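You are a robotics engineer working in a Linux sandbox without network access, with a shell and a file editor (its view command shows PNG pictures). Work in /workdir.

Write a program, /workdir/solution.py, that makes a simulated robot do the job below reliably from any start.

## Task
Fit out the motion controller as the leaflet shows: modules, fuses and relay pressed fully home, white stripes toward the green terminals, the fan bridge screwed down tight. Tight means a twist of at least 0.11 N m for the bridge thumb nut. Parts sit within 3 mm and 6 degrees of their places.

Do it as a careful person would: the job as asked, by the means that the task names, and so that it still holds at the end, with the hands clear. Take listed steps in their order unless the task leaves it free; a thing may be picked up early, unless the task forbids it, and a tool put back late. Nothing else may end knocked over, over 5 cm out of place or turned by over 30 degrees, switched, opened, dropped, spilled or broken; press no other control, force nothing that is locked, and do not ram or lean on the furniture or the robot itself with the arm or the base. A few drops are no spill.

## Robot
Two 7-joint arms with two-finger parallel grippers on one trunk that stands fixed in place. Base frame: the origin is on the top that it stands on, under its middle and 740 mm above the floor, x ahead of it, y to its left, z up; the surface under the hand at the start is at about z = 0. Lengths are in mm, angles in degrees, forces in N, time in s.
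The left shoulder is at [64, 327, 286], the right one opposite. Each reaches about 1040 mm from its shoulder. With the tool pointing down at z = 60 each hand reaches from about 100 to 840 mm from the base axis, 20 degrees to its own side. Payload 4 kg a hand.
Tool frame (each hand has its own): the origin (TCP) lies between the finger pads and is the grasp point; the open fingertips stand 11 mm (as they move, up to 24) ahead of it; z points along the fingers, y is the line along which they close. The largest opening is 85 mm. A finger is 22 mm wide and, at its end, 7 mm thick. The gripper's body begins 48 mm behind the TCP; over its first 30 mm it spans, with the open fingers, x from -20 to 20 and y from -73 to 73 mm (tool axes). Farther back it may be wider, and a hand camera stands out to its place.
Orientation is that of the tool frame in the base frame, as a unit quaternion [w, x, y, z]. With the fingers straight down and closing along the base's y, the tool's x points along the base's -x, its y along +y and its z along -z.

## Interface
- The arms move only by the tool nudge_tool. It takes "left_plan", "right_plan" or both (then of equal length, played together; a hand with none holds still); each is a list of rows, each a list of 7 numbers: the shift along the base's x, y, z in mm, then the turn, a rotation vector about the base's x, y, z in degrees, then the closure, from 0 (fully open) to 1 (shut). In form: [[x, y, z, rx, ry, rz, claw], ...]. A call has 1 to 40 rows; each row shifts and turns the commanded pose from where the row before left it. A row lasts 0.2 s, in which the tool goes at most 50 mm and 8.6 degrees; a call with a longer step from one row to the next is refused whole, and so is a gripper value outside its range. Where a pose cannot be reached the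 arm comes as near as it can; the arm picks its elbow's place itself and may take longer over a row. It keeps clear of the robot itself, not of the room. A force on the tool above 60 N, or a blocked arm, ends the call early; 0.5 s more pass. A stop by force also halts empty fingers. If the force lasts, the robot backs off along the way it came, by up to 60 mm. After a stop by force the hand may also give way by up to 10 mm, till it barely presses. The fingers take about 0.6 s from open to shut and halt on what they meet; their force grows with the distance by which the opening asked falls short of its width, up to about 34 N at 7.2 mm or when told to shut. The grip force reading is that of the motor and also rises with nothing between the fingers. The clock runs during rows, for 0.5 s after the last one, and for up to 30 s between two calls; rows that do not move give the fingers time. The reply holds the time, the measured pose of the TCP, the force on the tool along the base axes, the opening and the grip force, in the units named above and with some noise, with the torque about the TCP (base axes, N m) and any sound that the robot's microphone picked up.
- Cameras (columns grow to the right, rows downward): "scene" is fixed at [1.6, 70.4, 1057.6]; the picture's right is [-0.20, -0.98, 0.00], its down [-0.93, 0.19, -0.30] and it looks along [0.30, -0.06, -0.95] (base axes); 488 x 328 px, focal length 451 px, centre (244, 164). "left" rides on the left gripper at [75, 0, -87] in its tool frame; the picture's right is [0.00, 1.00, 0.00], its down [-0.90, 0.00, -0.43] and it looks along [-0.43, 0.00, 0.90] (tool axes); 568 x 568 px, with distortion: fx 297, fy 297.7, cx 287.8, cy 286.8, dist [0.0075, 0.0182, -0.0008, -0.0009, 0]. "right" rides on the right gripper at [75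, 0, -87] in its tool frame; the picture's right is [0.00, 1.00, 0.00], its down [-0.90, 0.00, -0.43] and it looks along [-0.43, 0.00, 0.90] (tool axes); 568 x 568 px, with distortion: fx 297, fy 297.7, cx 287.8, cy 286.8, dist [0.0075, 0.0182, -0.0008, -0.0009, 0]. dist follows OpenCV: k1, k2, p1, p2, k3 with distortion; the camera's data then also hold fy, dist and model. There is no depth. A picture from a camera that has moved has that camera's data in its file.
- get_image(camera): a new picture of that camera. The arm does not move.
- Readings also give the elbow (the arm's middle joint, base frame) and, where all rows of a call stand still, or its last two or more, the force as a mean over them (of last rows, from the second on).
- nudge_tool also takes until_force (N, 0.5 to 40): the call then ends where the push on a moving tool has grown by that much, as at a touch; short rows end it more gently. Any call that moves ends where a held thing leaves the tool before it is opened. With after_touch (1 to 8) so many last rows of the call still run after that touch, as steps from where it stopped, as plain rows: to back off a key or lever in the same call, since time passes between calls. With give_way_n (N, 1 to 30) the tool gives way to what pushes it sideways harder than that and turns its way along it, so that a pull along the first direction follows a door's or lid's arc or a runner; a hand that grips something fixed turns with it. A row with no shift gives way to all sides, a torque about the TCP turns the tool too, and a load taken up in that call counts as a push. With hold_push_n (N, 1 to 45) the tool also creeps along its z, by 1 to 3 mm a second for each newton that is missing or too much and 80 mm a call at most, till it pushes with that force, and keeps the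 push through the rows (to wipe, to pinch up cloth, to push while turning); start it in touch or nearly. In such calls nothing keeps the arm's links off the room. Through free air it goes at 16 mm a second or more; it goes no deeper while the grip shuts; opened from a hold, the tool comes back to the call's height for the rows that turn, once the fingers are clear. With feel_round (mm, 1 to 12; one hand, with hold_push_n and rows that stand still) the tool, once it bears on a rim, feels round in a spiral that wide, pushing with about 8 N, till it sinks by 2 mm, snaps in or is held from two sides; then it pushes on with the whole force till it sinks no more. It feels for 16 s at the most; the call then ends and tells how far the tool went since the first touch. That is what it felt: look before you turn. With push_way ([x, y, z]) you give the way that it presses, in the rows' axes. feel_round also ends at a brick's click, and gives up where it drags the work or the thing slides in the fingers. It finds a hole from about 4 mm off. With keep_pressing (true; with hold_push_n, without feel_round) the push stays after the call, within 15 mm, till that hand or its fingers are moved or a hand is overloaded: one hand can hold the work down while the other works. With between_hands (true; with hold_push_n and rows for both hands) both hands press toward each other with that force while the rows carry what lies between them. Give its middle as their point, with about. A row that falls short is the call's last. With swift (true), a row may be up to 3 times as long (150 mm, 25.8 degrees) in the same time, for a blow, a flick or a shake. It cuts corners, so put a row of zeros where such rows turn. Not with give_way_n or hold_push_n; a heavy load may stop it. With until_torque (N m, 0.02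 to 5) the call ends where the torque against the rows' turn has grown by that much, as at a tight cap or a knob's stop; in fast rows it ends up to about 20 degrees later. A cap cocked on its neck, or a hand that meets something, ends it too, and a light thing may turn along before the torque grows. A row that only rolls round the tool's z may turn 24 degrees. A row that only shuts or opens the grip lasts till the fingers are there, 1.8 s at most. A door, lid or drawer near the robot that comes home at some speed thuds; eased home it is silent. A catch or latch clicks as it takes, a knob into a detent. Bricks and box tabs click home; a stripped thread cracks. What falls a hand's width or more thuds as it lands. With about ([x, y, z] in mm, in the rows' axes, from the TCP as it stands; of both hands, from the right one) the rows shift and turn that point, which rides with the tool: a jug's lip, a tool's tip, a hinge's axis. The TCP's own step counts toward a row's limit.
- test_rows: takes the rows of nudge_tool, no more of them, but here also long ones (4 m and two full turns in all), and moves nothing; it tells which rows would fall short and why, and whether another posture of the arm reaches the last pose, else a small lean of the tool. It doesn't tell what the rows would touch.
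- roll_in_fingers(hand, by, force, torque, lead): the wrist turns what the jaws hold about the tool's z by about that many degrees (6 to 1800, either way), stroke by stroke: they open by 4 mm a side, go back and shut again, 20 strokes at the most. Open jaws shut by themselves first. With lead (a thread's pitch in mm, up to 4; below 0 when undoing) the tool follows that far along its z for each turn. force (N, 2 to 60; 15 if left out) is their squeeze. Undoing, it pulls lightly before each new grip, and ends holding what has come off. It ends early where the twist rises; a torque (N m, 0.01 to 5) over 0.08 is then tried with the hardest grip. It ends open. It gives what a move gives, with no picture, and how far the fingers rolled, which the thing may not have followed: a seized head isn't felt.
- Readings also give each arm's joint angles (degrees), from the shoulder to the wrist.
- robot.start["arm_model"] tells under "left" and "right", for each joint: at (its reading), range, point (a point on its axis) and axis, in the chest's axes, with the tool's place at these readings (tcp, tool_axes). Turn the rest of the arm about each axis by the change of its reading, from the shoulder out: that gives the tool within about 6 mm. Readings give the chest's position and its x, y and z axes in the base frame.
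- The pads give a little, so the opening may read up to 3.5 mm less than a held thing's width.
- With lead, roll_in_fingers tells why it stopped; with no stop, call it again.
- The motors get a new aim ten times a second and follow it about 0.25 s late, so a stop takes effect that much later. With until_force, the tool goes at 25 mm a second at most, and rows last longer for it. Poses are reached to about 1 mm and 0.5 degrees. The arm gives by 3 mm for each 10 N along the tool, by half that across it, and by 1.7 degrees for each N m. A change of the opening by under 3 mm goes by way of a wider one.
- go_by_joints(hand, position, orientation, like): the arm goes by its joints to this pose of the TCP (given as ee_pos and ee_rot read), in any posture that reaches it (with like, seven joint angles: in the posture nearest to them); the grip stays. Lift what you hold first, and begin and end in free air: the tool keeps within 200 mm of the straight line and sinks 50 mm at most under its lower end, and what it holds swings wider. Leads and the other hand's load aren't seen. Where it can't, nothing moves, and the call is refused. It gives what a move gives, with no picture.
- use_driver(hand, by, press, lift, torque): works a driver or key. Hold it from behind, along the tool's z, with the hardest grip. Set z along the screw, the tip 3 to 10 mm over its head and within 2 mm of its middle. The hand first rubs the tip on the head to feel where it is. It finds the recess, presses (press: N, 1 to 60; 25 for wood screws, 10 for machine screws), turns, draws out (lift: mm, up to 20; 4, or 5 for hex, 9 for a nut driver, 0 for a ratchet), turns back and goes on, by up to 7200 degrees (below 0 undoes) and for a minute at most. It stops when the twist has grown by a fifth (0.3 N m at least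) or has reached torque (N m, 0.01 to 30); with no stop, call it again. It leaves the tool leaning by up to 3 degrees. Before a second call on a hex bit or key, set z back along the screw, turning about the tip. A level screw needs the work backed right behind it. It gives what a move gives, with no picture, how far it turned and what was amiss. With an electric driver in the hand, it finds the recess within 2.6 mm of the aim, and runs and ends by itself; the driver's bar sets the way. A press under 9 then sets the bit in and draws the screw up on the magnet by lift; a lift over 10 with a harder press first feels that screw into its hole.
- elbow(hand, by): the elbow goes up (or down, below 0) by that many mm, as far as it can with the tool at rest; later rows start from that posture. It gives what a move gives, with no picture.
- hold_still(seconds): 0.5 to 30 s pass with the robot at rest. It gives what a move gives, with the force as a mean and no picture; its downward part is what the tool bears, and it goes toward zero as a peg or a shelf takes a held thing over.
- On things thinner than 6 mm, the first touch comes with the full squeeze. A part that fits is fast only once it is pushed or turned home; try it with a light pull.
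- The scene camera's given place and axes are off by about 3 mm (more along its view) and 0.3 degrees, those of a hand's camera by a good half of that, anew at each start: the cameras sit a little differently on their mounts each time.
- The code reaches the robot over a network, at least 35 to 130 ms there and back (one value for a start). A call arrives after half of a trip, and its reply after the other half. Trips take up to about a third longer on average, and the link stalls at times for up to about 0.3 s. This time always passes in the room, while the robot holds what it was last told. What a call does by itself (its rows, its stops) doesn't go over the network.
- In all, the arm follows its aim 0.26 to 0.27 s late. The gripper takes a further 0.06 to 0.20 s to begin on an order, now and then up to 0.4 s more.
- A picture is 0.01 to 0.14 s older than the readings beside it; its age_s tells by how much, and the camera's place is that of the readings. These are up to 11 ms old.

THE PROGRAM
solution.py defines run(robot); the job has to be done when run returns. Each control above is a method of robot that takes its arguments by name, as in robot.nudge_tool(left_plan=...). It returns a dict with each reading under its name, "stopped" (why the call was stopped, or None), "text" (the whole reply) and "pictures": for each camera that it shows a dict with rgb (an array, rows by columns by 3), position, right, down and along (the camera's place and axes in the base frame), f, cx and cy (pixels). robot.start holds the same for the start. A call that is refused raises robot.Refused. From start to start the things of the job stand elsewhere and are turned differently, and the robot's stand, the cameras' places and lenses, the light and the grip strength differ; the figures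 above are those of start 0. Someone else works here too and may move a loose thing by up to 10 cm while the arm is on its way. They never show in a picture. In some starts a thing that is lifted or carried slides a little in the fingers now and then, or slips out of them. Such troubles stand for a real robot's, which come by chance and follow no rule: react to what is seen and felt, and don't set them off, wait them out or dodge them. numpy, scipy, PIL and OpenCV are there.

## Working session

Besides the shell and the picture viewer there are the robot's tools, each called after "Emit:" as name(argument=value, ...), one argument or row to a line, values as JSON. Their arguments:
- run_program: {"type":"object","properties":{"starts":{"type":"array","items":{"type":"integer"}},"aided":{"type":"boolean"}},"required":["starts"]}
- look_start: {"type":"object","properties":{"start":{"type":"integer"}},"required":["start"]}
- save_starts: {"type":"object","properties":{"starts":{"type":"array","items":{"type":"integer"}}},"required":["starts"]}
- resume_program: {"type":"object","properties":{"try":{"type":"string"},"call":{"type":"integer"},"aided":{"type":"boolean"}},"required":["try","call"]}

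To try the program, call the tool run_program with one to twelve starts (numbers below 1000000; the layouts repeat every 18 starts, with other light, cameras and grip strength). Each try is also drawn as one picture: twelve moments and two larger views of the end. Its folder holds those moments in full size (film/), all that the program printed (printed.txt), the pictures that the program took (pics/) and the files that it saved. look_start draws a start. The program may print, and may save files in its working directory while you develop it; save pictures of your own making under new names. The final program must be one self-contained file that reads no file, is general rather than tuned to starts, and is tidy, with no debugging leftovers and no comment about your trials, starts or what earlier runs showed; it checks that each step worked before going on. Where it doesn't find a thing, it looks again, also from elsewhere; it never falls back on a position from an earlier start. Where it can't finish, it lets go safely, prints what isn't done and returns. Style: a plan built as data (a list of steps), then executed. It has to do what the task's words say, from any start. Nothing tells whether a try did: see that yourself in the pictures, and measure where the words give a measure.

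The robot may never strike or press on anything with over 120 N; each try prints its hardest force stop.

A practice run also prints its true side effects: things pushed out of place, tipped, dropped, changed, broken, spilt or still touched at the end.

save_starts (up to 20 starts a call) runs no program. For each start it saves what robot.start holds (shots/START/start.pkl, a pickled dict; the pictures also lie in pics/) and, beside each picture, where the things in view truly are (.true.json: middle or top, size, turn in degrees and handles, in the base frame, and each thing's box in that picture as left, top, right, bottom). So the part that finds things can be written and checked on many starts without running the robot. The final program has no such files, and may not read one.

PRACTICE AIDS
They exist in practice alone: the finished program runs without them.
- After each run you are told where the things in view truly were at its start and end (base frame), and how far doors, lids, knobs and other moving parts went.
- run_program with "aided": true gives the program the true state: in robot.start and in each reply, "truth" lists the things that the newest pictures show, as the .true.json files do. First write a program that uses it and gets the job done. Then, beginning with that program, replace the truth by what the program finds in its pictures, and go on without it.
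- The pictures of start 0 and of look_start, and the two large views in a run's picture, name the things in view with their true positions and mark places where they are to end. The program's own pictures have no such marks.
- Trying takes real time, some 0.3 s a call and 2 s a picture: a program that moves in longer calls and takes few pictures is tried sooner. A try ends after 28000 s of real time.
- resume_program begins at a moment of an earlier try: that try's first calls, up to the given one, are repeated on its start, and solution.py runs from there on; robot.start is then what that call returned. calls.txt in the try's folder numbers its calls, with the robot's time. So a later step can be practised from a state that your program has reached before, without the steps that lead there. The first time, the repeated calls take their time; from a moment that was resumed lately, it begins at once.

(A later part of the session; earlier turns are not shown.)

```bash
cd /workdir && cat src/c_shapes.py src/d_vision.py
```

```text
# ---------------------------------------------------------------- shapes

WOOD = np.array([0.70, 0.55, 0.39])

# Usual colour beside WOOD, with the spreads of its saturation, hue and brightness (all logarithmic).
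PAINTS = {
    "red": ((0.44, 0.11, 0.08), 0.24, 0.08, 0.32), "purple": ((0.24, 0.12, 0.25), 0.22, 0.06, 0.34),
    "blue": ((0.24, 0.30, 0.43), 0.14, 0.03, 0.32), "navy": ((0.17, 0.22, 0.35), 0.16, 0.03, 0.36),
    "teal": ((0.16, 0.28, 0.25), 0.15, 0.03, 0.34), "yellow": ((0.76, 0.60, 0.22), 0.10, 0.035, 0.25),
    "brass": ((0.52, 0.34, 0.13), 0.13, 0.04, 0.32), "grey": ((0.48, 0.43, 0.37), 0.035, 0.015, 0.30),
    "white": ((0.66, 0.60, 0.52), 0.04, 0.03, 0.28), "metal": ((0.62, 0.55, 0.46), 0.06, 0.04, 0.33),
    "black": ((0.20, 0.17, 0.15), 0.055, 0.035, 0.38), "lime": ((0.31, 0.50, 0.28), 0.13, 0.04, 0.35),
    "green": ((0.18, 0.29, 0.17), 0.10, 0.035, 0.28), "print": ((0.42, 0.38, 0.33), 0.035, 0.015, 0.30),
    "hole": ((0.22, 0.14, 0.07), 0.30, 0.08, 0.60), "walnut": ((0.43, 0.31, 0.21), 0.03, 0.015, 0.17),
    "wood": (WOOD, 0.04, 0.015, 0.17), "shadow": ((0.46, 0.35, 0.23), 0.045, 0.02, 0.35),
}
PAINT_NAMES = list(PAINTS)
PAINT_COLOURS = np.array([paint[0] for paint in PAINTS.values()])


def block(paint, size_x, size_y, bottom, top, at=(0, 0)):
    return paint, np.array([(1, -1), (1, 1), (-1, 1), (-1, -1)]) * (size_x, size_y) / 2 + at, bottom, top


def rounded(paint, size_x, size_y, radius, bottom, top, at=(0, 0)):
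    around = np.radians(90 * np.arange(4)[:, None] + (0, 30, 60, 90))
    middles = np.array([(1, 1), (-1, 1), (-1, -1), (1, -1)])[:, None] * (size_x / 2 - radius, size_y / 2 - radius)
    return paint, (middles + radius * np.stack([np.cos(around), np.sin(around)], 2)).reshape(-1, 2) + at, bottom, top


def disc(paint, diameter, bottom, top, at=(0, 0), sides=16):
    around = (np.arange(sides) + 0.5) * 2 * np.pi / sides
    return paint, np.c_[np.cos(around), np.sin(around)] * diameter / (1 + np.cos(np.pi / sides)) + at, bottom, top


class Shape:
    """Convex solids (paint, outline, bottom, top), stacked along z."""

    def __init__(self, *solids):
        self.solids = solids
        corners, self.faces, normals, owners, shades = [], [], [], [], []
        for number, (paint, outline, bottom, top) in enumerate(solids):
            n, first = len(outline), len(corners)
            corners += [(*point, height) for height in (bottom, top) for point in outline]
            faces = [(first + n + np.arange(n), Z), (first + np.arange(n), -Z)]
            for i in range(n if top - bottom > 0.1 else 0):
                j = (i + 1) % n
                faces.append((first + np.array([i, j, n + j, n + i]), unit(np.cross((*(outline[j] - outline[i]), 0), Z))))
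            for face, normal in faces:
                self.faces.append(face)
                normals.append(normal)
                owners.append(number)
                shades.append((PAINT_NAMES.index(paint), bottom, top, *np.rint(normal * 1.4)))
        self.corners, self.normals, self.owners = np.array(corners, float), np.array(normals), np.array(owners)
        self.offsets = np.sum(self.normals * self.corners[[face[0] for face in self.faces]], 1)
        shades, self.shades = np.unique(shades, axis=0, return_inverse=True)
        self.paints = shades[:, 0].astype(int)
        self.levels = np.array([solid[2:] for solid in solids], float)
        self.middles = np.array([solid[1].mean(0) for solid in solids])
        self.low, self.high = self.corners.min(0), self.corners.max(0)
        self.centre, self.radius = (self.low + self.high) / 2, np.linalg.norm(self.high - self.low) / 2

    def draw(self, eye, pixels, size):
        """Number of the face (from 1) seen at each pixel, given the eye and the corners' pixels."""
        apart = np.maximum(self.levels[:, 0] - eye[2], eye[2] - self.levels[:, 1])
        order = np.lexsort((-np.linalg.norm(self.middles - eye[:2], axis=1), -apart))
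        facing = np.flatnonzero(self.normals @ eye > self.offsets)
        canvas, fixed = np.zeros(size, np.uint16), np.rint(np.clip(pixels, -2e4, 2e4) * 16).astype(np.int32)
        for face in facing[np.argsort(np.argsort(order)[self.owners[facing]], kind="stable")]:
            cv2.fillConvexPoly(canvas, fixed[self.faces[face]], int(face) + 1, 8, 4)
        return canvas

    def nearness(self, eye, rays, faces):
        """Inverse depth of the given faces along the rays; 0 where there is no face."""
        height = self.offsets - self.normals @ eye
        planes = np.vstack([np.zeros(3), self.normals / np.minimum(height, -1e-3)[:, None]])
        limit = 1 / max(np.linalg.norm(eye - self.centre) - self.radius, 10)
        return np.clip(np.sum(planes[faces] * rays, -1), 0, 1.5 * limit).astype(np.float32)


def pin_rows(pitch, count):
    return [block("metal", 0.64, 0.64, 0, 6, (side * pitch / 2, 2.54 * (k - (count - 1) / 2)))
            for side in (-1, 1) for k in range(count)]


def module_shape(paint, size, pitch, pins, *top):
    return Shape(*pin_rows(pitch, pins), block("black", pitch + 2.3, 2.54 * pins, 6, 8.5), block(paint, *size, 8.5, 10.1),
                 block("white", size[0], 3.1, 10.1, 10.3, (0, (size[1] - 3.1) / 2)), *top)


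def driver_shape(paint):
    fins = [block(paint, 1.3, 12.9, 13.5, 22.1, (2.7 * k, 0)) for k in range(-2, 3)]
    return module_shape(paint, (15.1, 20.6), 12.7, 8, block(paint, 12.1, 12.9, 10.3, 13.5), *fins)


def fuse_shape(paint):
    blades = [block("metal", 5.25, 0.8, 0, 6.5, (x, 0)) for x in (-4.63, 4.63)]
    return Shape(*blades, block(paint, 18.7, 4.7, 6.5, 17.6), block(paint, 19.1, 5.8, 17.6, 20.3))


RELAY = Shape(*[block("metal", 0.8, 6.3, 0, 7, (x, y)) for x in (-7, 7) for y in (-5.2, 5.2)], block("grey", 23.8, 23.8, 7, 30.2),
              block("print", 15.5, 3.4, 30.2, 30.25, (0, 2.65)), block("print", 9.2, 3.4, 30.2, 30.25, (0, -2.65)))
PROCESSOR = module_shape("navy", (25.3, 50.4), 22.86, 18, block("metal", 17, 24, 10.3, 19, (0, 1)),
                         block("metal", 8.2, 6.3, 10.3, 13.3, (0, -22)))
RADIO = module_shape("teal", (22.5, 24.8), 20.32, 8, block("metal", 17, 14, 10.3, 19.1))
SPACER = Shape(disc("hole", 5.7, -0.05, 0), disc("brass", 12, 0, 29.9), disc("hole", 5.7, 29.9, 29.95))
NUT = Shape(disc("hole", 5.4, -0.1, -0.05), disc("brass", 9, -0.05, 0.1), disc("blue", 13, 0.1, 4.4), disc("blue", 21.2, 4.4, 15.9),
            disc("brass", 8.9, 15.9, 15.95), disc("hole", 5.5, 15.95, 16))
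BRIDGE = Shape(rounded("white", 204, 43.8, 9, 0, 4), *[rounded("walnut", 29.5, 19.6, 3, 4, 4.05, (x, 0)) for x in (-55, 55)],
               *[disc("hole", 5.6, 4, 4.05, (x, 0)) for x in (-92, 92)], rounded("black", 40.6, 40.6, 4, 4.05, 14.9),
               disc("black", 37, 14.9, 14.95), disc("white", 14.2, 14.95, 15))

BOARD_TOP, SOCKET_TOP, STUD_TOP, STUD_X, STUD_Y = 11.6, 20.1, 58.0, 92.0, 28.0
AXES_X = (-64, -32, 0, 32, 64)
SOCKETS = {  # middle and size
    **{f"axis {k + 1}": ((x, 28), (18.6, 23.9)) for k, x in enumerate(AXES_X)},
    "15 A": ((-78, -14), (19.5, 6)), "20 A": ((-78, -46), (19.5, 6)), "relay": ((-36, -32), (20, 21)),
    "processor": ((14, -32), (28.6, 48.7)), "radio": ((66, -32), (25.8, 23.5)),
}
TERMINALS = [Shape(block("lime", 22, 10, BOARD_TOP, 21.6, (x, 58)),
                   *[disc("white", 3.4, 21.6, 21.7, (x + 5 * k, 58), 8) for k in (-1.5, -0.5, 0.5, 1.5)]) for x in AXES_X]
COLOUR_BARS = [Shape(block("white", 18.3, 3.7, 12.1, 12.15, (x, 8.3)), block("purple", 16.6, 2.2, 12.15, 12.2, (x, 8.3))) for x in AXES_X]
SOCKET_SHAPES = {name: Shape(block("black", *size, BOARD_TOP, SOCKET_TOP, at)) for name, (at, size) in SOCKETS.items()}
MARKS = TERMINALS + COLOUR_BARS + list(SOCKET_SHAPES.values())
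STUDS = Shape(*[disc("metal", 5, BOARD_TOP, STUD_TOP, (x, STUD_Y), 8) for x in (-STUD_X, STUD_X)])
BOARD = Shape(block("black", 204, 136, 0, 10), block("green", 200, 132, 10, BOARD_TOP),
              *[solid for shape in TERMINALS + list(SOCKET_SHAPES.values()) for solid in shape.solids])
HOLDERS = (((-34, 58), 48.7, 28.6), ((47, 58), 25.8, 23.5), ((-75.5, 0), 20, 21), ((-30, -3.5), 6, 19.5), ((21, -3.5), 19.5, 6),
           ((72.5, -4), 23.9, 18.6), *[((x, -61.5), 18.6, 23.9) for x in (-72, -24, 24.3, 72.4)])
MODULE_TRAY = Shape(block("walnut", 200, 190, 0, 8), *[block("black", *size, 8, 16.5, at) for at, *size in HOLDERS])
FAN_TRAY = Shape(block("walnut", 170, 220, 0, 8), *[block("wood", 50, 8, 8, 16, (39, y)) for y in (-74, 74)],
                 *[disc("wood", 4, 8, 20, (-45, y), 8) for y in (24, 77)])


def hand_shape(opening):
    boxes = finger_boxes(opening) + [BODY_BOXES[0]]
    return Shape(*[block("black", *np.subtract(high, low)[:2], low[2], high[2], np.add(low, high)[:2] / 2) for low, high in boxes])


def sphere(count):
    heights, around = 1 - (2 * np.arange(count) + 1) / count, np.pi * (3 - 5 ** 0.5) * np.arange(count)
    return np.c_[np.sqrt(1 - heights ** 2)[:, None] * np.c_[np.cos(around), np.sin(around)], heights]


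@dataclass(eq=False)
class Kind:
    """A sort of thing."""

    name: str
    shape: Shape
    paint: str  # the one that gives it away
    symmetry: int = 1  # the number of turns about z in which it looks alike
    tips: float = None  # height of the fingertips on it when it is fitted; any grasp will do if there is none
    reversible: bool = False  # the same at both ends
    flat: bool = False

    SIGHTS, SAMPLES = sphere(260), 160

    @cached_property
    def looks(self):
        """For each line of sight: points spread over what is seen, their paints, and the area seen."""
        shape, size, looks = self.shape, 96, []
        distance, scale = 200 + shape.radius, 44 / shape.radius
        for sight in self.SIGHTS:
            axes = turn(swing(Z, -sight))[:3, :3]
            eye = shape.centre + distance * sight
            corners = (shape.corners - eye) @ axes
            faces = shape.draw(eye, corners[:, :2] / corners[:, 2:] * distance * scale + size / 2, (size, size)).ravel()
            seen = np.argsort(faces, kind="stable")[np.sum(faces == 0):]
            chosen = seen[((np.arange(self.SAMPLES) + 0.5) * len(seen) / self.SAMPLES).astype(int)]
            rays = np.c_[(np.c_[chosen % size, chosen // size] - size / 2) / (distance * scale), np.ones(len(chosen))] @ axes.T
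            depth = np.clip(1 / (shape.nearness(eye, rays, faces[chosen]) + 1e-9), 200, distance + shape.radius)
            points = np.clip(eye + rays * depth[:, None], shape.low, shape.high) - shape.centre
            looks.append((points.astype(np.float32), shape.paints[shape.shades[faces[chosen] - 1]], len(seen) / scale ** 2))
        return [np.array(column) for column in zip(*looks)]

    @cached_property
    def balance_point(self):
        bulk = [cv2.contourArea(np.float32(outline)) * (top - bottom) for _, outline, bottom, top in self.shape.solids]
        return np.average(np.c_[self.shape.middles, self.shape.levels.mean(1)], 0, bulk)

    def steadiness(self, T):
        """The lean at which it would tip over from that pose on a level top."""
        points = carry(T, self.shape.corners) - carry(T, self.balance_point)
        height = -points[:, 2].min()
        feet = cv2.convexHull(np.float32(points[points[:, 2] < 0.12 - height, :2]))
        return np.degrees(np.arctan2(cv2.pointPolygonTest(feet, (0, 0), True), height))

    @cached_property
    def rests(self):
        """The poses in which it lies still on the table, the upright one first."""
        rests = []
        for down in [] if self.flat else sorted(ConvexHull(self.shape.corners).equations[:, :3], key=lambda down: down[2]):
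            T = self.plain(turn(swing(down + 1e-6 * X, -Z)))
            fresh = all(angle(twin[2, :3], rest[2, :3]) > 10 for twin in self.twins(T) for rest in rests)
            if fresh and self.steadiness(T) > 2.5:
                rests.append(self.stood(T, np.zeros(3)))
        return rests or [np.eye(4)]

    def stood(self, T, place):
        """The pose shifted so that its middle is over the place and its lowest corner at the place's height."""
        return shift(*place - np.append(carry(T, self.shape.centre)[:2], carry(T, self.shape.corners)[:, 2].min())) @ T

    def flipped(self, T, axis):
        return T @ turned_about(np.eye(4), self.shape.centre, 180 * axis)

    def plain(self, T):
        """The same pose, but with the right end up and, for a round thing, spun till its x is level."""
        T = self.flipped(T, X) if self.reversible and T[2, 2] < 0 else T
        return T @ turn(Z, -np.degrees(np.arctan2(T[2, 0], T[2, 1]))) if self.symmetry == ROUND else T

    def settled(self, T, level):
        """The pose on that level, upright or at rest, that is nearest to this one."""
        T = self.plain(T)
        ups = [Z] + [twin[2, :3] for rest in self.rests for twin in self.twins(rest)]
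        up = T[:3, :3] @ min(ups, key=lambda up: angle(up, T[2, :3]))
        return self.stood(turn(swing(up, Z)) @ T, np.append(carry(T, self.shape.centre)[:2], level))

    def twins(self, T):
        return [T @ turn(Z, 360 * k / self.symmetry) for k in range(self.symmetry)]


ROUND = 12
KINDS = {kind.name: kind for kind in (
    Kind("controller", BOARD, "green", flat=True),
    Kind("module tray", MODULE_TRAY, "walnut", flat=True),
    Kind("fan tray", FAN_TRAY, "walnut", flat=True),
    Kind("red driver", driver_shape("red"), "red", tips=12),
    Kind("purple driver", driver_shape("purple"), "purple", tips=12),
    Kind("relay", RELAY, "grey", tips=16),
    Kind("yellow fuse", fuse_shape("yellow"), "yellow", 2),
    Kind("blue fuse", fuse_shape("blue"), "blue", 2),
    Kind("radio", RADIO, "teal", tips=11.6),
    Kind("processor", PROCESSOR, "navy", tips=11.6),
    Kind("spacer", SPACER, "brass", ROUND, tips=17, reversible=True),
    Kind("fan bridge", BRIDGE, "white", 2, tips=5.8),
    Kind("thumb nut", NUT, "blue", ROUND, tips=6))}


# ---------------------------------------------------------------- pictures

MOUNT = pose((75, 0, -87), np.c_[Y, unit(np.array([-0.9026, 0, -0.4305])), unit(np.array([-0.4305, 0, 0.9026]))])


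class Camera:
    """A hand's camera: its lens, its place on the tool, its colour cast and its blur."""

    def __init__(self, picture):
        self.focal, self.middle = np.array([picture["f"], picture.get("fy", picture["f"])]), np.array([picture["cx"], picture["cy"]])
        self.distortion = np.array(picture.get("dist", np.zeros(5)), float)
        self.size = picture["rgb"].shape[:2]
        matrix = np.array([[self.focal[0], 0, self.middle[0]], [0, self.focal[1], self.middle[1]], [0, 0, 1]])
        grid = np.indices(self.size)[::-1].reshape(2, -1).T.astype(np.float32)
        flat = cv2.undistortPoints(grid[:, None], matrix, self.distortion).reshape(*self.size, 2)
        self.rays = np.dstack([flat, np.ones(self.size, np.float32)])
        self.mount, self.gain, self.blur = MOUNT.copy(), np.full(3, 1 / 255), 0.8

    def balance(self, pictures):
        """Sets the gain so that the commonest colour, the table's, comes out as WOOD."""
        pixels = np.vstack([rgb[:self.size[0] // 2:4, ::4].reshape(-1, 3) for rgb in pictures]) + 1.0
        pixels = pixels[(pixels[:, 0] > 1.1 * pixels[:, 2]) & (pixels[:, 0] > pixels[:, 1]) & (pixels[:, 1] > 40)]
        pixels = pixels[pixels[:, 1] > np.percentile(pixels[:, 1], 40)]
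        self.gain = WOOD / np.median(pixels, 0)

    def project(self, points):
        flat = points[..., :2] / np.maximum(points[..., 2:], 1)
        x, y = np.clip(flat[..., 0], -2, 2), np.clip(flat[..., 1], -2, 2)
        k1, k2, p1, p2, k3 = self.distortion.tolist()
        r2 = np.minimum(x * x + y * y, 2)
        radial = 1 + r2 * (k1 + r2 * (k2 + r2 * k3))
        bend = np.stack([2 * p1 * x * y + p2 * (r2 + 2 * x * x), p1 * (r2 + 2 * y * y) + 2 * p2 * x * y], -1)
        return (flat * radial[..., None] + bend) * self.focal.astype(flat.dtype) + self.middle.astype(flat.dtype)


class View:
    """A picture with the pose of the tool that took it, and the nearness of whatever blocks the sight in it."""

    def __init__(self, camera, rgb, tool):
        self.camera, self.rgb, self.tool, self.whole = camera, rgb, tool, (0, 0, *camera.size[::-1])
        self.hidden = np.zeros(camera.size, np.float16)

    def behind(self, blockers):
        """The same view with these (shape, pose) blocking the sight as well."""
        view = copy.copy(self)
        view.hidden = self.hidden.copy()
        for shape, T in blockers:
            window = self.window(carry(T, shape.corners), 2, 1)
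            if window:
                nearness = cv2.dilate(self.draw(shape, T, window, 1)[1], np.ones((3, 3), np.uint8))
                np.maximum(cut(view.hidden, window), nearness, out=cut(view.hidden, window))
        return view

    @property
    def eye(self):
        return self.tool @ self.camera.mount

    def project(self, points):
        return self.camera.project(carry(inv(self.eye), points))

    def sees(self, points, border=0):
        points = carry(inv(self.eye), points)
        pixels = np.rint(self.camera.project(points)).astype(int)
        inside = np.clip(pixels, border, np.array(self.camera.size[::-1]) - 1 - border)
        free = self.hidden[inside[..., 1], inside[..., 0]] * points[..., 2] < 1
        return (inside == pixels).all(-1) & (points[..., 2] > 20) & free

    def window(self, points, margin, nearest=20):
        """Left, top, right and bottom of the part of the picture round the points, or None."""
        pixels = self.project(points)
        low = np.maximum(np.floor(pixels.min(0)) - margin, 0).astype(int)
        high = np.minimum(np.ceil(pixels.max(0)) + margin + 1, self.camera.size[::-1]).astype(int)
        ahead = carry(inv(self.eye), points)[:, 2].min() > nearest
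        return (*low, *high) if ahead and np.all(high - low > margin + 4) else None

    def crop(self, window):
        return (cut(self.rgb, window) * self.camera.gain).astype(np.float32)

    def draw(self, shape, T, window, fine):
        """Faces of a shape, drawn so many times finer than the pixels, and their nearness at the pixels."""
        local = inv(T) @ self.eye
        points = carry(inv(local), shape.corners)
        size = ((window[3] - window[1]) * fine, (window[2] - window[0]) * fine)
        if points[:, 2].min() < 1:
            return np.zeros(size, np.uint16), np.zeros((size[0] // fine, size[1] // fine), np.float32)
        faces = shape.draw(local[:3, 3], (self.camera.project(points) - window[:2] + 0.5) * fine - 0.5, size)
        rays = cut(self.camera.rays, window) @ local[:3, :3].T
        return faces, shape.nearness(local[:3, 3], rays, faces[fine // 2::fine, fine // 2::fine])


def cut(image, window):
    return image[window[1]:window[3], window[0]:window[2]]


def smooth(image, sigma):
    return cv2.GaussianBlur(image, (0, 0), sigma).reshape(image.shape) if sigma > 0.05 else image


def fill_in(image, known):
    """The image with its unknown pixels filled from the known ones round them."""
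    both = np.dstack([image * known[..., None], known]).astype(np.float32)
    both = smooth(both, 1.2) + 1e-2 * smooth(both, 3) + 1e-4 * cv2.blur(both, (31, 31)) + 1e-7 * both.mean((0, 1))
    return both[..., :3] / (both[..., 3:] + 1e-12)


class Sketch:
    """A shape drawn over a picture, its faces coloured as the picture has them."""

    def __init__(self, view, shape, T, soften=0.5, window=None):
        sigma = np.hypot(view.camera.blur, soften)
        self.view, self.shape, self.T = view, shape, T
        self.window = window or view.window(carry(T, shape.corners), int(3 * sigma) + 4)
        if self.window is None:
            return
        rows, cols = self.window[3] - self.window[1], self.window[2] - self.window[0]
        fine = 4 if rows * cols < 12000 else 2
        faces, nearness = view.draw(shape, T, self.window, fine)
        shades = np.append(0, shape.shades + 1)[faces]
        count = len(shape.paints) + 1
        pixel = (np.arange(rows * fine) // fine * cols)[:, None] + np.arange(cols * fine) // fine
        cover = np.bincount((pixel * count + shades).ravel(), minlength=rows * cols * count).reshape(rows, cols, count)
        used = np.flatnonzero(cover[..., 1:].any((0, 1)))
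        if not len(used):
            self.window = None
            return
        self.cover, self.paints = smooth(cover[..., used + 1].astype(np.float32) / fine ** 2, sigma), shape.paints[used]
        self.inside = self.cover.sum(2)
        reach = np.ones((2 * int(1.5 * sigma) + 3,) * 2, np.uint8)
        self.nearness = np.where(nearness > 0, cv2.dilate(nearness, np.ones((3, 3), np.uint8)), cv2.dilate(nearness, reach))
        behind = np.where(self.nearness > 0, self.nearness, nearness.max())
        self.free = (cut(view.hidden, self.window) < behind).astype(np.float32)
        if not self.free.all():
            self.free = cv2.erode(self.free, np.ones((2 * int(sigma) + 1,) * 2, np.uint8))
        self.image = smooth(view.crop(self.window), soften)

    def colour(self, behind=None, strict=False):
        """Colours the faces; strict keeps them to their paints. Returns how each pixel differs."""
        if behind is None:
            behind = fill_in(self.image, (self.inside < 0.03) * self.free)
        rest = (1 - self.inside)[..., None] * behind
        A = (self.cover * self.free[..., None]).reshape(-1, len(self.paints))
        paints = PAINT_COLOURS[self.paints]
        colours = np.linalg.solve(A.T @ A + 0.3 * np.eye(len(paints)), A.T @ (self.image - rest).reshape(-1, 3) + 0.25 * paints)
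        if strict:
            light = np.clip(np.sum(colours * paints, 1) / np.sum(paints ** 2, 1), 0.35, 1.7)
            light = np.maximum(light, np.where(self.paints == PAINT_NAMES.index("white"), 0.55, 0))[:, None]
            colours = light * paints + np.clip(colours - light * paints, -0.04, 0.04)
        self.colours = colours
        self.drawn = (self.cover @ colours.astype(np.float32) + rest).astype(np.float32)
        return self.image - self.drawn

    def equations(self, about, strict=False):
        """Normal equations for a small shift (mm) and turn (degrees) of the shape about a point."""
        error = self.colour(strict=strict)
        use = (self.nearness > 0) & (self.free > 0)
        if use.sum() < 20:
            return np.zeros((6, 6)), np.zeros(6)
        slope = [cv2.Sobel(self.drawn, -1, *d, ksize=3, scale=f / 8)[use] for d, f in zip(((1, 0), (0, 1)), self.view.camera.focal)]
        rays, near, eye, error = cut(self.view.camera.rays, self.window)[use], self.nearness[use][:, None], self.view.eye, error[use]
        arm = carry(eye, rays / near) - about
        J = 0
        for axis in (0, 1):
            push = (eye[:3, axis] - rays[:, axis:axis + 1] * eye[:3, 2]) * near
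            J = J - slope[axis][:, :, None] * np.c_[push, np.cross(arm, push) * np.radians(1)][:, None]
        size = np.sum(error ** 2, 1)
        noise = max(np.median(size), 0.02 ** 2)
        weight = 1 / (noise + size / 3) / 30
        weighted = (J * weight[:, None, None]).reshape(-1, 6)
        return weighted.T @ J.reshape(-1, 6), weighted.T @ error.ravel()


def nudged(T, about, step):
    return shift(*step[:3]) @ turned_about(T, about, step[3:])


def offset_from(T, reference, about):
    """The shift and turn about a point that take the reference to T."""
    change = T @ inv(reference)
    return np.r_[carry(change, about) - about, rotvec(change[:3, :3])]


LOOSE = (10, 10, 10, 20, 20, 20)
LEVEL = (10, 10, 10, 0.001, 0.001, 20)
FLAT = (10, 10, 0.001, 0.001, 0.001, 20)


def refine(views, shapes, T, spread=LOOSE, frame=np.eye(4), softens=(2, 2, 1.2, 1.2, 0.6, 0.6, 0.6), strict=False):
    """Fits the shapes' common pose to the views. Spread is the doubt about T along and about the frame's axes."""
    start, axes = T, np.kron(np.eye(2), frame[:3, :3])
    prior = axes @ np.diag(np.asarray(spread, float) ** -2) @ axes.T
    centre = np.mean([shape.centre for shape in shapes], 0)
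    for soften in softens:
        about = carry(T, centre)
        H, g = prior.copy(), -prior @ offset_from(T, start, carry(start, centre))
        for view, shape in itertools.product(views, shapes):
            sketch = Sketch(view, shape, T, soften)
            if sketch.window:
                more = sketch.equations(about, strict)
                H, g = H + more[0], g + more[1]
        step = np.linalg.solve(H, g)
        T = nudged(T, about, 1.2 * step / max(1, np.linalg.norm(step / (3, 3, 3, 10, 10, 10))))
    return T


def skew(v):
    return np.cross(np.eye(3), v)


def calibrate(views, shapes, T, softens=(3, 3, 2, 2, 1.2, 1.2, 0.6, 0.6, 0.6)):
    """Fits the board's pose on the table together with the mounts of the cameras that took the views."""
    cameras = list(dict.fromkeys(view.camera for view in views))
    spread = np.r_[(20, 20, 0.3, 0.01, 0.01, 20), np.tile((2, 2, 2, 0.4, 0.4, 0.4), len(cameras))]
    for soften in softens:
        about = T[:3, 3]
        offsets = [offset_from(camera.mount, MOUNT, MOUNT[:3, 3]) for camera in cameras]
        H = np.diag(spread ** -2.0)
        g = -H @ np.concatenate([(0, 0, T[2, 3], 0, 0, 0), *offsets])
        for view in views:
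            link, axes, k = np.zeros((6, len(spread))), view.tool[:3, :3], 6 + 6 * cameras.index(view.camera)
            link[:, :6] = np.eye(6)
            link[:, k:k + 6] = -np.block([[axes, -np.radians(1) * skew(about - view.eye[:3, 3]) @ axes], [np.zeros((3, 3)), axes]])
            A, b = np.zeros((6, 6)), np.zeros(6)
            for sketch in (Sketch(view, shape, T, soften) for shape in shapes):
                if sketch.window:
                    more = sketch.equations(about)
                    A, b = A + more[0], b + more[1]
            doubt = np.linalg.inv(np.eye(6) + A @ np.diag(np.square((0.1, 0.1, 0.1, 0.04, 0.04, 0.04))))
            H, g = H + link.T @ doubt @ A @ link, g + link.T @ doubt @ b
        step = np.linalg.solve(H, g)
        T = nudged(T, about, step[:6] * (1, 1, 1, 0, 0, 1))
        for k, camera in enumerate(cameras):
            camera.mount = nudged(camera.mount, camera.mount[:3, 3], step[6 + 6 * k:12 + 6 * k])
    return T


def judge_blur(views, shapes, T):
    """Sets each camera's blur to the one with which the shapes match best."""
    for camera in dict.fromkeys(view.camera for view in views):
        errors = {}
        for camera.blur in (0.4, 0.7, 1.0, 1.4, 1.9):
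            sketches = [Sketch(view, shape, T, window=view.window(carry(T, shape.corners), 8))
                        for view in views if view.camera is camera for shape in shapes]
            errors[camera.blur] = sum(np.sum(np.abs(s.colour(strict=True)).sum(2) * s.free) for s in sketches if s.window)
        camera.blur = min(errors, key=errors.get)
```

```bash
cd /workdir && cat src/e_finding.py src/f_world.py
```

```text
# ---------------------------------------------------------------- finding things by their colours

GROUND = {"wood": 1.0, "shadow": 0.3, "black": 0.01, "white": 0.01, "green": 0.003}
GRID_STEP = 3.0
GRID = np.stack(np.meshgrid(np.arange(30, 700, GRID_STEP), np.arange(-780, 780, GRID_STEP), [0], indexing="ij"), -1)[:, :, 0]


def cell_of(point):
    return tuple(np.clip(np.rint((point - GRID[0, 0])[:2] / GRID_STEP).astype(int), 0, np.subtract(GRID.shape[:2], 1)))


def tones(rgb):
    """Warmth beside a neutral grey, magenta and brightness of colours."""
    red, green, blue = np.moveaxis(np.log(rgb + np.float32(0.02)), -1, 0)
    return (red - blue) / 2 - 0.12, (red + blue) / 2 - green, np.log(rgb.mean(-1) + 0.02)


def likeness(tone, paint):
    """The density of a paint's colours at the given tones."""
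    colour, *spreads = PAINTS[paint]
    usual = [float(value) for value in tones(np.array(colour))]
    warm, magenta, bright = (a - b for a, b in zip(tone, usual))
    along = unit(np.array([usual[0] + 0.02, usual[1]])).tolist()
    offsets = warm * along[0] + magenta * along[1], magenta * along[0] - warm * along[1], bright
    return (1 + sum((a / b) ** 2 for a, b in zip(offsets, spreads)) / 9) ** -6 / float(15 * np.prod(spreads))


class Evidence:
    """For a window of a picture: how much better each paint explains a pixel than the table and the known things do."""

    def __init__(self, view, window, paints, known, coarse=1):
        self.view, self.window, self.coarse = view, window, coarse
        self.nearness = cut(view.hidden, window).astype(np.float32)
        labels = np.full(self.nearness.shape, -1)
        for shape, T in known:
            own = view.window(carry(T, shape.corners), 1) or (0, 0, 0, 0)
            own = (*np.maximum(own[:2], window[:2]), *np.minimum(own[2:], window[2:]))
            if own[0] < own[2] and own[1] < own[3]:
                faces, nearness = view.draw(shape, T, own, 1)
                part = np.subtract(own, window[:2] * 2)
                front = nearness > cut(self.nearness, part)
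                cut(self.nearness, part)[front] = nearness[front]
                cut(labels, part)[front] = shape.paints[shape.shades[faces[front] - 1]]
        labels, self.nearness = labels[::coarse, ::coarse], self.nearness[::coarse, ::coarse]
        self.tone = tones(smooth(view.crop(window), 0.4 * coarse)[::coarse, ::coarse])
        ground = 0.002 + sum(share * likeness(self.tone, paint) for paint, share in GROUND.items())
        for paint in np.unique(labels[labels >= 0]):
            near = cv2.dilate((labels == paint).astype(np.uint8), np.ones((5, 5) if coarse == 1 else (3, 3), np.uint8))
            ground = ground + near * likeness(self.tone, PAINT_NAMES[paint])
        self.slots = np.zeros(len(PAINTS), int)
        self.slots[paints] = np.arange(len(paints))
        self.maps = np.dstack([np.log(np.minimum(likeness(self.tone, PAINT_NAMES[paint]) / ground + 0.1, 15)) for paint in paints])
        self.labelled = labels >= 0

    def cells(self, points):
        """Row and column for points in the camera's frame, and whether they are in plain sight."""
        pixels = np.rint((self.view.camera.project(points) - np.float32(self.window[:2])) / self.coarse).astype(int)
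        cols, rows = np.clip(pixels[..., 0], 0, self.maps.shape[1] - 1), np.clip(pixels[..., 1], 0, self.maps.shape[0] - 1)
        inside = (cols == pixels[..., 0]) & (rows == pixels[..., 1]) & (points[..., 2] > 20)
        return rows, cols, inside & (self.nearness[rows, cols] * (points[..., 2] - 5) < 1)

    def score(self, kind, axes, centres):
        """For each pose (axes and centre): the evidence summed over the area seen, and that area."""
        eye = self.view.eye
        sights = np.einsum("pji,pj->pi", axes, eye[:3, 3] - centres)
        points, paints, areas = (column[np.argmax(sights @ kind.SIGHTS.T, 1)] for column in kind.looks)
        points = points @ np.float32(axes.transpose(0, 2, 1) @ eye[:3, :3]) + np.float32(carry(inv(eye), centres))[:, None]
        rows, cols, seen = self.cells(points)
        return np.array([np.mean(self.maps[rows, cols, self.slots[paints]] * seen, 1), seen.mean(1)]) * areas

    def stray(self, kind, T):
        """The area of the kind's own paint round the shape, as a share of the shape's area."""
        faces = self.view.draw(kind.shape, T, self.window, 1)[0][::self.coarse, ::self.coarse]
        distance = cv2.distanceTransform((faces == 0).astype(np.uint8), cv2.DIST_L2, 3)
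        ring = (distance > 1.5) & (distance < 3 + 0.4 * np.sqrt(np.sum(faces > 0)))
        return np.sum(self.maps[..., self.slots[PAINT_NAMES.index(kind.paint)]][ring] > 1) / (np.sum(faces > 0) + 10)


def paint_maps(views, paints, known):
    """For each paint, the mean evidence over the table's grid at the height where the views agree best."""
    levels = (5, 14, 24)
    sums = np.zeros((len(levels), *GRID.shape[:2], len(paints) + 1), np.float32)
    for view in views:
        evidence = Evidence(view, view.whole, [PAINT_NAMES.index(paint) for paint in paints], known, 2)
        maps = np.dstack([evidence.maps, np.ones(evidence.maps.shape[:2], np.float32)])
        for k, level in enumerate(levels):
            points = np.float32(carry(inv(view.eye), GRID + level * Z))
            ahead = np.abs(points[..., :2]).max(2) < points[..., 2]
            rows, cols, seen = evidence.cells(points[ahead])
            sums[k][ahead] += maps[rows, cols] * (seen * 300 ** 2 / np.sum(points[ahead] ** 2, 1))[:, None]
    return dict(zip(paints, np.moveaxis(np.maximum(sums[..., :-1] / (sums[..., -1:] + 0.2), 0).max(0), 2, 0)))


def morph(mask, operation, size):
    return cv2.morphologyEx(mask.astype(np.uint8), operation, np.ones((2 * int(size / GRID_STEP / 2) + 1,) * 2, np.uint8)) > 0


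def footprint(shape, T, margin):
    outline = cv2.convexHull(np.int32((carry(T, shape.corners) - GRID[0, 0])[:, 1::-1] / GRID_STEP + 0.5))
    return morph(cv2.fillConvexPoly(np.zeros(GRID.shape[:2], np.uint8), outline, 1), cv2.MORPH_DILATE, 2 * margin)


class Table:
    """What the views tell of the table: where it is bare, where parts may lie, and how high the other things on it are."""

    def __init__(self, views):
        seen, bare, wood = np.zeros((3, *GRID.shape[:2]), bool)
        for view in views:
            sees = view.sees(GRID, 2)
            cols, rows = np.rint(view.project(GRID[sees])).astype(int).T
            tone = tones(smooth(view.crop(view.whole), 1.5)[rows, cols])
            like = {paint: likeness(tone, paint) for paint in ("wood", "shadow", "white", "grey")}
            seen |= sees
            bare[sees] |= like["wood"] + like["shadow"] > 1 + like["white"] + like["grey"]
            wood[sees] |= like["wood"] > 2 * like["shadow"] + 10
        outline = cv2.convexHull(np.argwhere(morph(wood, cv2.MORPH_OPEN, 40))[:, ::-1].astype(np.int32))
        self.top = (cv2.fillConvexPoly(np.zeros(seen.shape, np.uint8), outline, 1) > 0) & seen
        self.covered, self.seen = ~morph(bare, cv2.MORPH_OPEN, 15), seen

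    def explain(self, shape, T):
        self.covered &= ~footprint(shape, T, 8)

    @property
    def bulky(self):
        return morph(self.covered, cv2.MORPH_OPEN, 66)

    def heights(self):
        """Bulky things are taken for leaflets that slope up away from the robot, the others to be as high as a hand is wide."""
        heights, bulky = np.zeros(GRID.shape[:2], np.float32), self.bulky
        for row in range(1, len(heights)):
            heights[row] = np.clip(heights[row - 1] + 1.8 * GRID_STEP, 12, 280) * bulky[row]
        others = morph(self.covered & ~morph(bulky, cv2.MORPH_DILATE, 12) & self.seen, cv2.MORPH_OPEN, 22)
        return np.maximum(heights, 100 * morph(others, cv2.MORPH_DILATE, 40))


def peaks(field, kind, count):
    """The places on the table where a thing of that size would cover most of the field."""
    sigma = min(kind.shape.radius / 3.5, 30) / GRID_STEP
    field = smooth(np.ascontiguousarray(field), sigma)
    if not kind.flat:
        field = field - 0.8 * smooth(field, 3 * sigma)
    tops = np.argwhere((field == cv2.dilate(field, np.ones((2 * int(2 * sigma) + 1,) * 2, np.uint8))) & (field > 0.08))
    return [GRID[tuple(top)] for top in sorted(tops, key=lambda top: -field[tuple(top)])[:count]]


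@dataclass(eq=False)
class Match:
    """A pose of a kind, with its evidence (in mm² per view) and that evidence per area."""

    kind: Kind
    pose: np.ndarray
    score: float
    quality: float

    @property
    def centre(self):
        return carry(self.pose, self.kind.shape.centre)


def evidence_round(views, kind, place, known, limit=4):
    """The evidence round a place in the views that show it best."""
    reach = kind.shape.radius * 1.25 + 14
    ball = place + reach * sphere(40) * (1, 1, min(1, 35 / reach))
    worth = {view: np.mean(view.sees(place + 0.6 * (ball - place))) / np.linalg.norm(view.eye[:3, 3] - place) for view in views}
    best = [view for view in sorted(views, key=worth.get, reverse=True)[:limit] if worth[view] > 0.4 * max(worth.values())]
    near = [(shape, T) for shape, T in known if np.linalg.norm(carry(T, shape.centre) - place) < shape.radius + reach + 40]
    windows = [(view, view.window(ball, 3)) for view in best]
    return [Evidence(view, window, np.unique(kind.shape.paints), near, 1 if reach < 60 else 2) for view, window in windows if window]


def judge(evidences, kind, T):
    score, area = sum(evidence.score(kind, T[None, :3, :3], carry(T, [kind.shape.centre])) for evidence in evidences)[:, 0]
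    stray = np.median([evidence.stray(kind, T) for evidence in evidences])
    quality = score / (area + 10) - 2.5 * stray
    return Match(kind, T, quality * area / len(evidences), quality)


def search(evidences, kind, place, floor, tries, keep):
    """Climbs from many random poses near a place to the few different ones with the most evidence."""
    shape, random = kind.shape, np.random.default_rng(0)
    rests = random.choice([np.eye(4)] + kind.rests, tries)[:, :3, :3]
    axes = Rotation.from_rotvec(random.uniform(-np.pi, np.pi, (tries, 1)) * Z).as_matrix() @ rests
    if shape.radius < 50:
        axes[:tries // 4] = Rotation.random(tries // 4, random_state=0).as_matrix()
    hull = shape.corners[ConvexHull(shape.corners).vertices] - shape.centre
    centres = place + random.normal(0, shape.radius / 7, (tries, 3))
    centres[:, 2] = floor * random.integers(2, size=tries) - np.min(axes[:, 2] @ hull.T, 1)
    centres[::3, 2] = centres[::3, 2] if kind.flat else np.maximum(centres[::3, 2], place[2])
    scores = sum(evidence.score(kind, axes, centres)[0] for evidence in evidences)
    for stage, stride in enumerate((1, 0.8, 0.6, 0.4, 0.25, 0.15, 0.08)):
        for _ in range(2 + 2 * stage):
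            steps = random.normal(0, stride, (len(axes), 6)) * ([1.5 + shape.radius / 10] * 3 + [0.25 - shape.radius / 1000] * 3)
            steps *= (1, 1, 0, 0, 0, 1) if kind.flat else random.random(steps.shape) < 0.55
            new_axes, new_centres = Rotation.from_rotvec(steps[:, 3:]).as_matrix() @ axes, centres + steps[:, :3]
            new_centres[:, 2] = np.maximum(new_centres[:, 2], -np.min(new_axes[:, 2] @ hull.T, 1))
            new_scores = sum(evidence.score(kind, new_axes, new_centres)[0] for evidence in evidences)
            better = new_scores > scores
            axes[better], centres[better], scores[better] = new_axes[better], new_centres[better], new_scores[better]
        order = np.argsort(-scores)
        axes, centres, scores = axes[order], centres[order], scores[order]
        repeats = np.tril(turns_between(kind, axes, axes) < 25, -1).sum(1)
        order = np.sort(np.argsort(np.arange(len(axes)) + len(axes) * 0.15 * repeats)[:max(len(axes) // 2, 16)])
        axes, centres, scores = axes[order], centres[order], scores[order]
    fresh = ~np.tril(turns_between(kind, axes, axes) < 25, -1).any(1)
    return [pose(centre - R @ shape.centre, R) for R, centre in zip(axes[fresh][:keep], centres[fresh])]


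def turns_between(kind, first, second):
    """The angles between two sets of axes, but for turns in which the kind looks alike."""
    if kind.symmetry == ROUND:
        cosines = first[:, :, 2] @ second[:, :, 2].T
    else:
        twins = [(second @ T[:3, :3]).reshape(-1, 9) for T in kind.twins(np.eye(4))]
        cosines = (np.max([first.reshape(-1, 9) @ twin.T for twin in twins], 0) - 1) / 2
    return np.degrees(np.arccos(np.clip(cosines, -1, 1)))


def find(views, wanted, known, chance):
    """The best matches that don't overlap, for a list of kinds in which a kind may come more than once."""
    fields, matches, found = paint_maps(views, list({kind.paint for kind in wanted}), known), [], []
    for kind in dict.fromkeys(wanted):
        rivals = sum(other.paint in (kind.paint, {"blue": "navy", "navy": "blue"}.get(kind.paint)) for other in wanted)
        for place in peaks(fields[kind.paint] * chance, kind, rivals + 2):
            evidences = evidence_round(views, kind, place + 12 * Z, known)
            if evidences:
                matches.append(judge(evidences, kind, search(evidences, kind, place, 8, 160, 1)[0]))
    for match in sorted(matches, key=lambda match: -match.score * chance[cell_of(match.centre)]):
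        apart = all(np.linalg.norm((match.centre - other.centre)[:2]) > 0.7 * min(match.kind.shape.radius, other.kind.shape.radius)
                    for other in found)
        lacking = sum(other.kind is match.kind for other in found) < wanted.count(match.kind)
        if apart and lacking and match.quality * chance[cell_of(match.centre)] > 0.25:
            found.append(match)
    return found


def mismatches(views, shape, poses):
    """How badly each of the poses explains the views, as a share of the least."""
    errors = np.zeros(len(poses))
    for view in views:
        window = view.window(np.vstack([carry(T, shape.corners) for T in poses]), 7)
        sketches = [Sketch(view, shape, T, 0.5, window) for T in poses] if window else []
        if sketches and all(sketch.window for sketch in sketches):
            inside, free = np.max([sketch.inside for sketch in sketches], 0), np.min([sketch.free for sketch in sketches], 0)
            behind = fill_in(sketches[0].image, (inside < 0.03) * free)
            sizes = [np.sum(sketch.colour(behind, strict=True) ** 2, 2) for sketch in sketches]
            errors += [np.sum(np.log1p(size / 0.06 ** 2) * free * (inside >= 0.03)) for size in sizes]
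    return (errors + 1) / (errors.min() + 1)


def facing(views, kind, T):
    """Of the turns about z that leave the outline as it is, the one whose stripe or print agrees with the views."""
    poses = [T @ turn(Z, degrees) for degrees in range(0, 360 // kind.symmetry, 90 if kind.name == "relay" else 180)]
    return poses[np.argmin(mismatches(views, kind.shape, poses))]


def locate_flat(views, kind, T, known):
    """The exact pose of a tray or the board, from a rough one."""
    views = [evidence.view.behind(known) for evidence in evidence_round(views, kind, carry(T, kind.shape.centre), [], 4)]
    T = refine(views, [kind.shape], kind.settled(T, 0), FLAT, softens=(6, 5, 5, 4, 4, 3, 3, 2))
    return refine(views, [kind.shape], facing(views, kind, T), FLAT, softens=(2, 1.5, 1, 0.6))


def locate(views, kind, place, known, ground):
    """The exact pose of a part near a place. It is taken to rest on the ground, unless it clearly leans or stands higher."""
    evidences = evidence_round(views, kind, place, known, 3)
    if not evidences:
        return Match(kind, pose(place), 0, 0)
    views, shape, small = [evidence.view for evidence in evidences], kind.shape, kind.shape.radius < 50
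    guesses = [judge(evidences, kind, T) for T in search(evidences, kind, place, float(ground.under(place)), 600, 6 if small else 1)]
    best = max(guesses, key=lambda guess: guess.score)
    if best.quality < 0:
        return best
    ring, tried = sphere(60) * (1, 1, 0), []
    uneven = np.ptp(ground.under(best.centre + (shape.radius + 4) * ring)) > 1

    def consider(T, spread, doubt):
        for other, other_spread, _ in tried:
            alike = turns_between(kind, T[None, :3, :3], other[None, :3, :3]) < 15
            if alike and other_spread is spread and (spread is not FLAT or abs(T[2, 3] - other[2, 3]) < 2):
                return
        tried.append((refine(views, [shape], T, spread, softens=(1.5, 1.2, 1, 0.8, 0.6, 0.6), strict=True), spread, doubt))

    flips = [kind.flipped(best.pose, axis) for axis in (X, Y) if small]
    for T in [guess.pose for guess in guesses if guess.score > 0.55 * best.score] + flips:
        for level in np.unique(ground.under(carry(T, shape.centre) + 3 * ring)) if small else []:
            consider(kind.settled(T, level), FLAT, 0)
        if uneven or T is best.pose:
            consider(kind.settled(T, carry(T, shape.corners)[:, 2].min()), LEVEL, 0.06 if uneven else 0.2)
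            consider(T, LOOSE, 0.12 if uneven else 0.32)
    poses, spreads, doubts = zip(*tried)
    scores = np.array([judge(evidences, kind, T).score for T in poses])
    winner = np.argmin(mismatches(views, shape, poses) - 0.5 * scores / best.score + doubts)
    T = refine(views, [shape], facing(views, kind, poses[winner]), spreads[winner], softens=(0.8, 0.6, 0.5, 0.5))
    return judge(evidences, kind, kind.plain(T))


# ---------------------------------------------------------------- what stands where

WALL_X = 680
ROBOT_BODY = Shape(block("black", 110, 90, 0, 1100, (5, 0)), *[disc("black", 130, 0, 420, (60, y)) for y in (-330, 330)])


@dataclass(eq=False)
class Thing:
    kind: Kind
    pose: np.ndarray
    exact: bool = False  # seen from close by
    fitted: bool = False
    misses: list = field(default_factory=list)  # (hand, tool pose) of tries at it that came to nothing

    @property
    def centre(self):
        return carry(self.pose, self.kind.shape.centre)


class World:
    """The things that have been found, and the table under them."""

    def __init__(self):
        self.things, self.table, self.board = [], None, None

    @property
    def loose(self):
        return [thing for thing in self.things if not thing.kind.flat and not thing.fitted]

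    def shapes(self, but=None):
        return [(thing.kind.shape, thing.pose) for thing in self.things if thing is not but]

    def on_board(self):
        return [(STUDS, self.board.pose)] + [(thing.kind.shape, thing.pose) for thing in self.things if thing.fitted]

    def move_board(self, T):
        change = T @ inv(self.board.pose)
        for thing in self.things:
            if thing.fitted or thing is self.board:
                thing.pose = change @ thing.pose

    def chance(self):
        """How likely each place on the table is to hold something that belongs to the job."""
        if self.board is None:
            return self.table.top * (GRID[..., 0] < 500)
        near = np.clip((750 - np.linalg.norm(GRID - self.board.centre, axis=2)) / 300, 0.05, 1)
        return near * self.table.top * ~(self.table.bulky & self.furnished)

    @property
    def furnished(self):
        return sum(thing.kind.flat for thing in self.things) == 3

    def ground(self):
        """What parts may lie on."""
        relief = Relief()
        for thing in self.things:
            if thing.kind.flat or thing.fitted:
                relief.add(thing.kind.shape, thing.pose)
        return relief

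    def relief(self, but=None):
        relief = Relief()
        if self.table:
            step = int(GRID_STEP)
            heights = self.table.heights().repeat(step, 0).repeat(step, 1)
            row, col = (GRID[0, 0, :2] - Relief.CORNER).astype(int) - 1
            relief.heights[row:row + heights.shape[0], col:col + heights.shape[1]] = heights
        relief.heights[WALL_X - Relief.CORNER[0]:] = 2000
        for shape, T in [(ROBOT_BODY, np.eye(4))] + self.shapes(but) + (self.on_board() if self.board else []):
            relief.add(shape, T)
        return relief

    def free_spots(self, thing, count=6):
        """Bare places with room round them where the thing may be put down, the handiest first."""
        bare = self.table.top & ~morph(self.table.covered, cv2.MORPH_OPEN, 12) & (self.relief(thing).grown(2).under(GRID) == 0)
        room = cv2.distanceTransform(np.pad(bare, 1).astype(np.uint8), cv2.DIST_L2, 5)[1:-1, 1:-1] * GRID_STEP
        way = np.linalg.norm(GRID - thing.centre, axis=2) + np.linalg.norm(GRID - self.board.centre, axis=2)
        worth = np.minimum(room, 100) - 0.06 * way - 0.25 * np.maximum(np.abs(GRID[..., 0] - 350) - 70, 0)
        worth[room < thing.kind.shape.radius + 16] = -np.inf
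        spots = []
        while len(spots) < count and np.isfinite(worth.max()):
            spots.append(GRID[np.unravel_index(worth.argmax(), worth.shape)])
            worth[np.linalg.norm(GRID - spots[-1], axis=2) < 70] = -np.inf
        return spots
```

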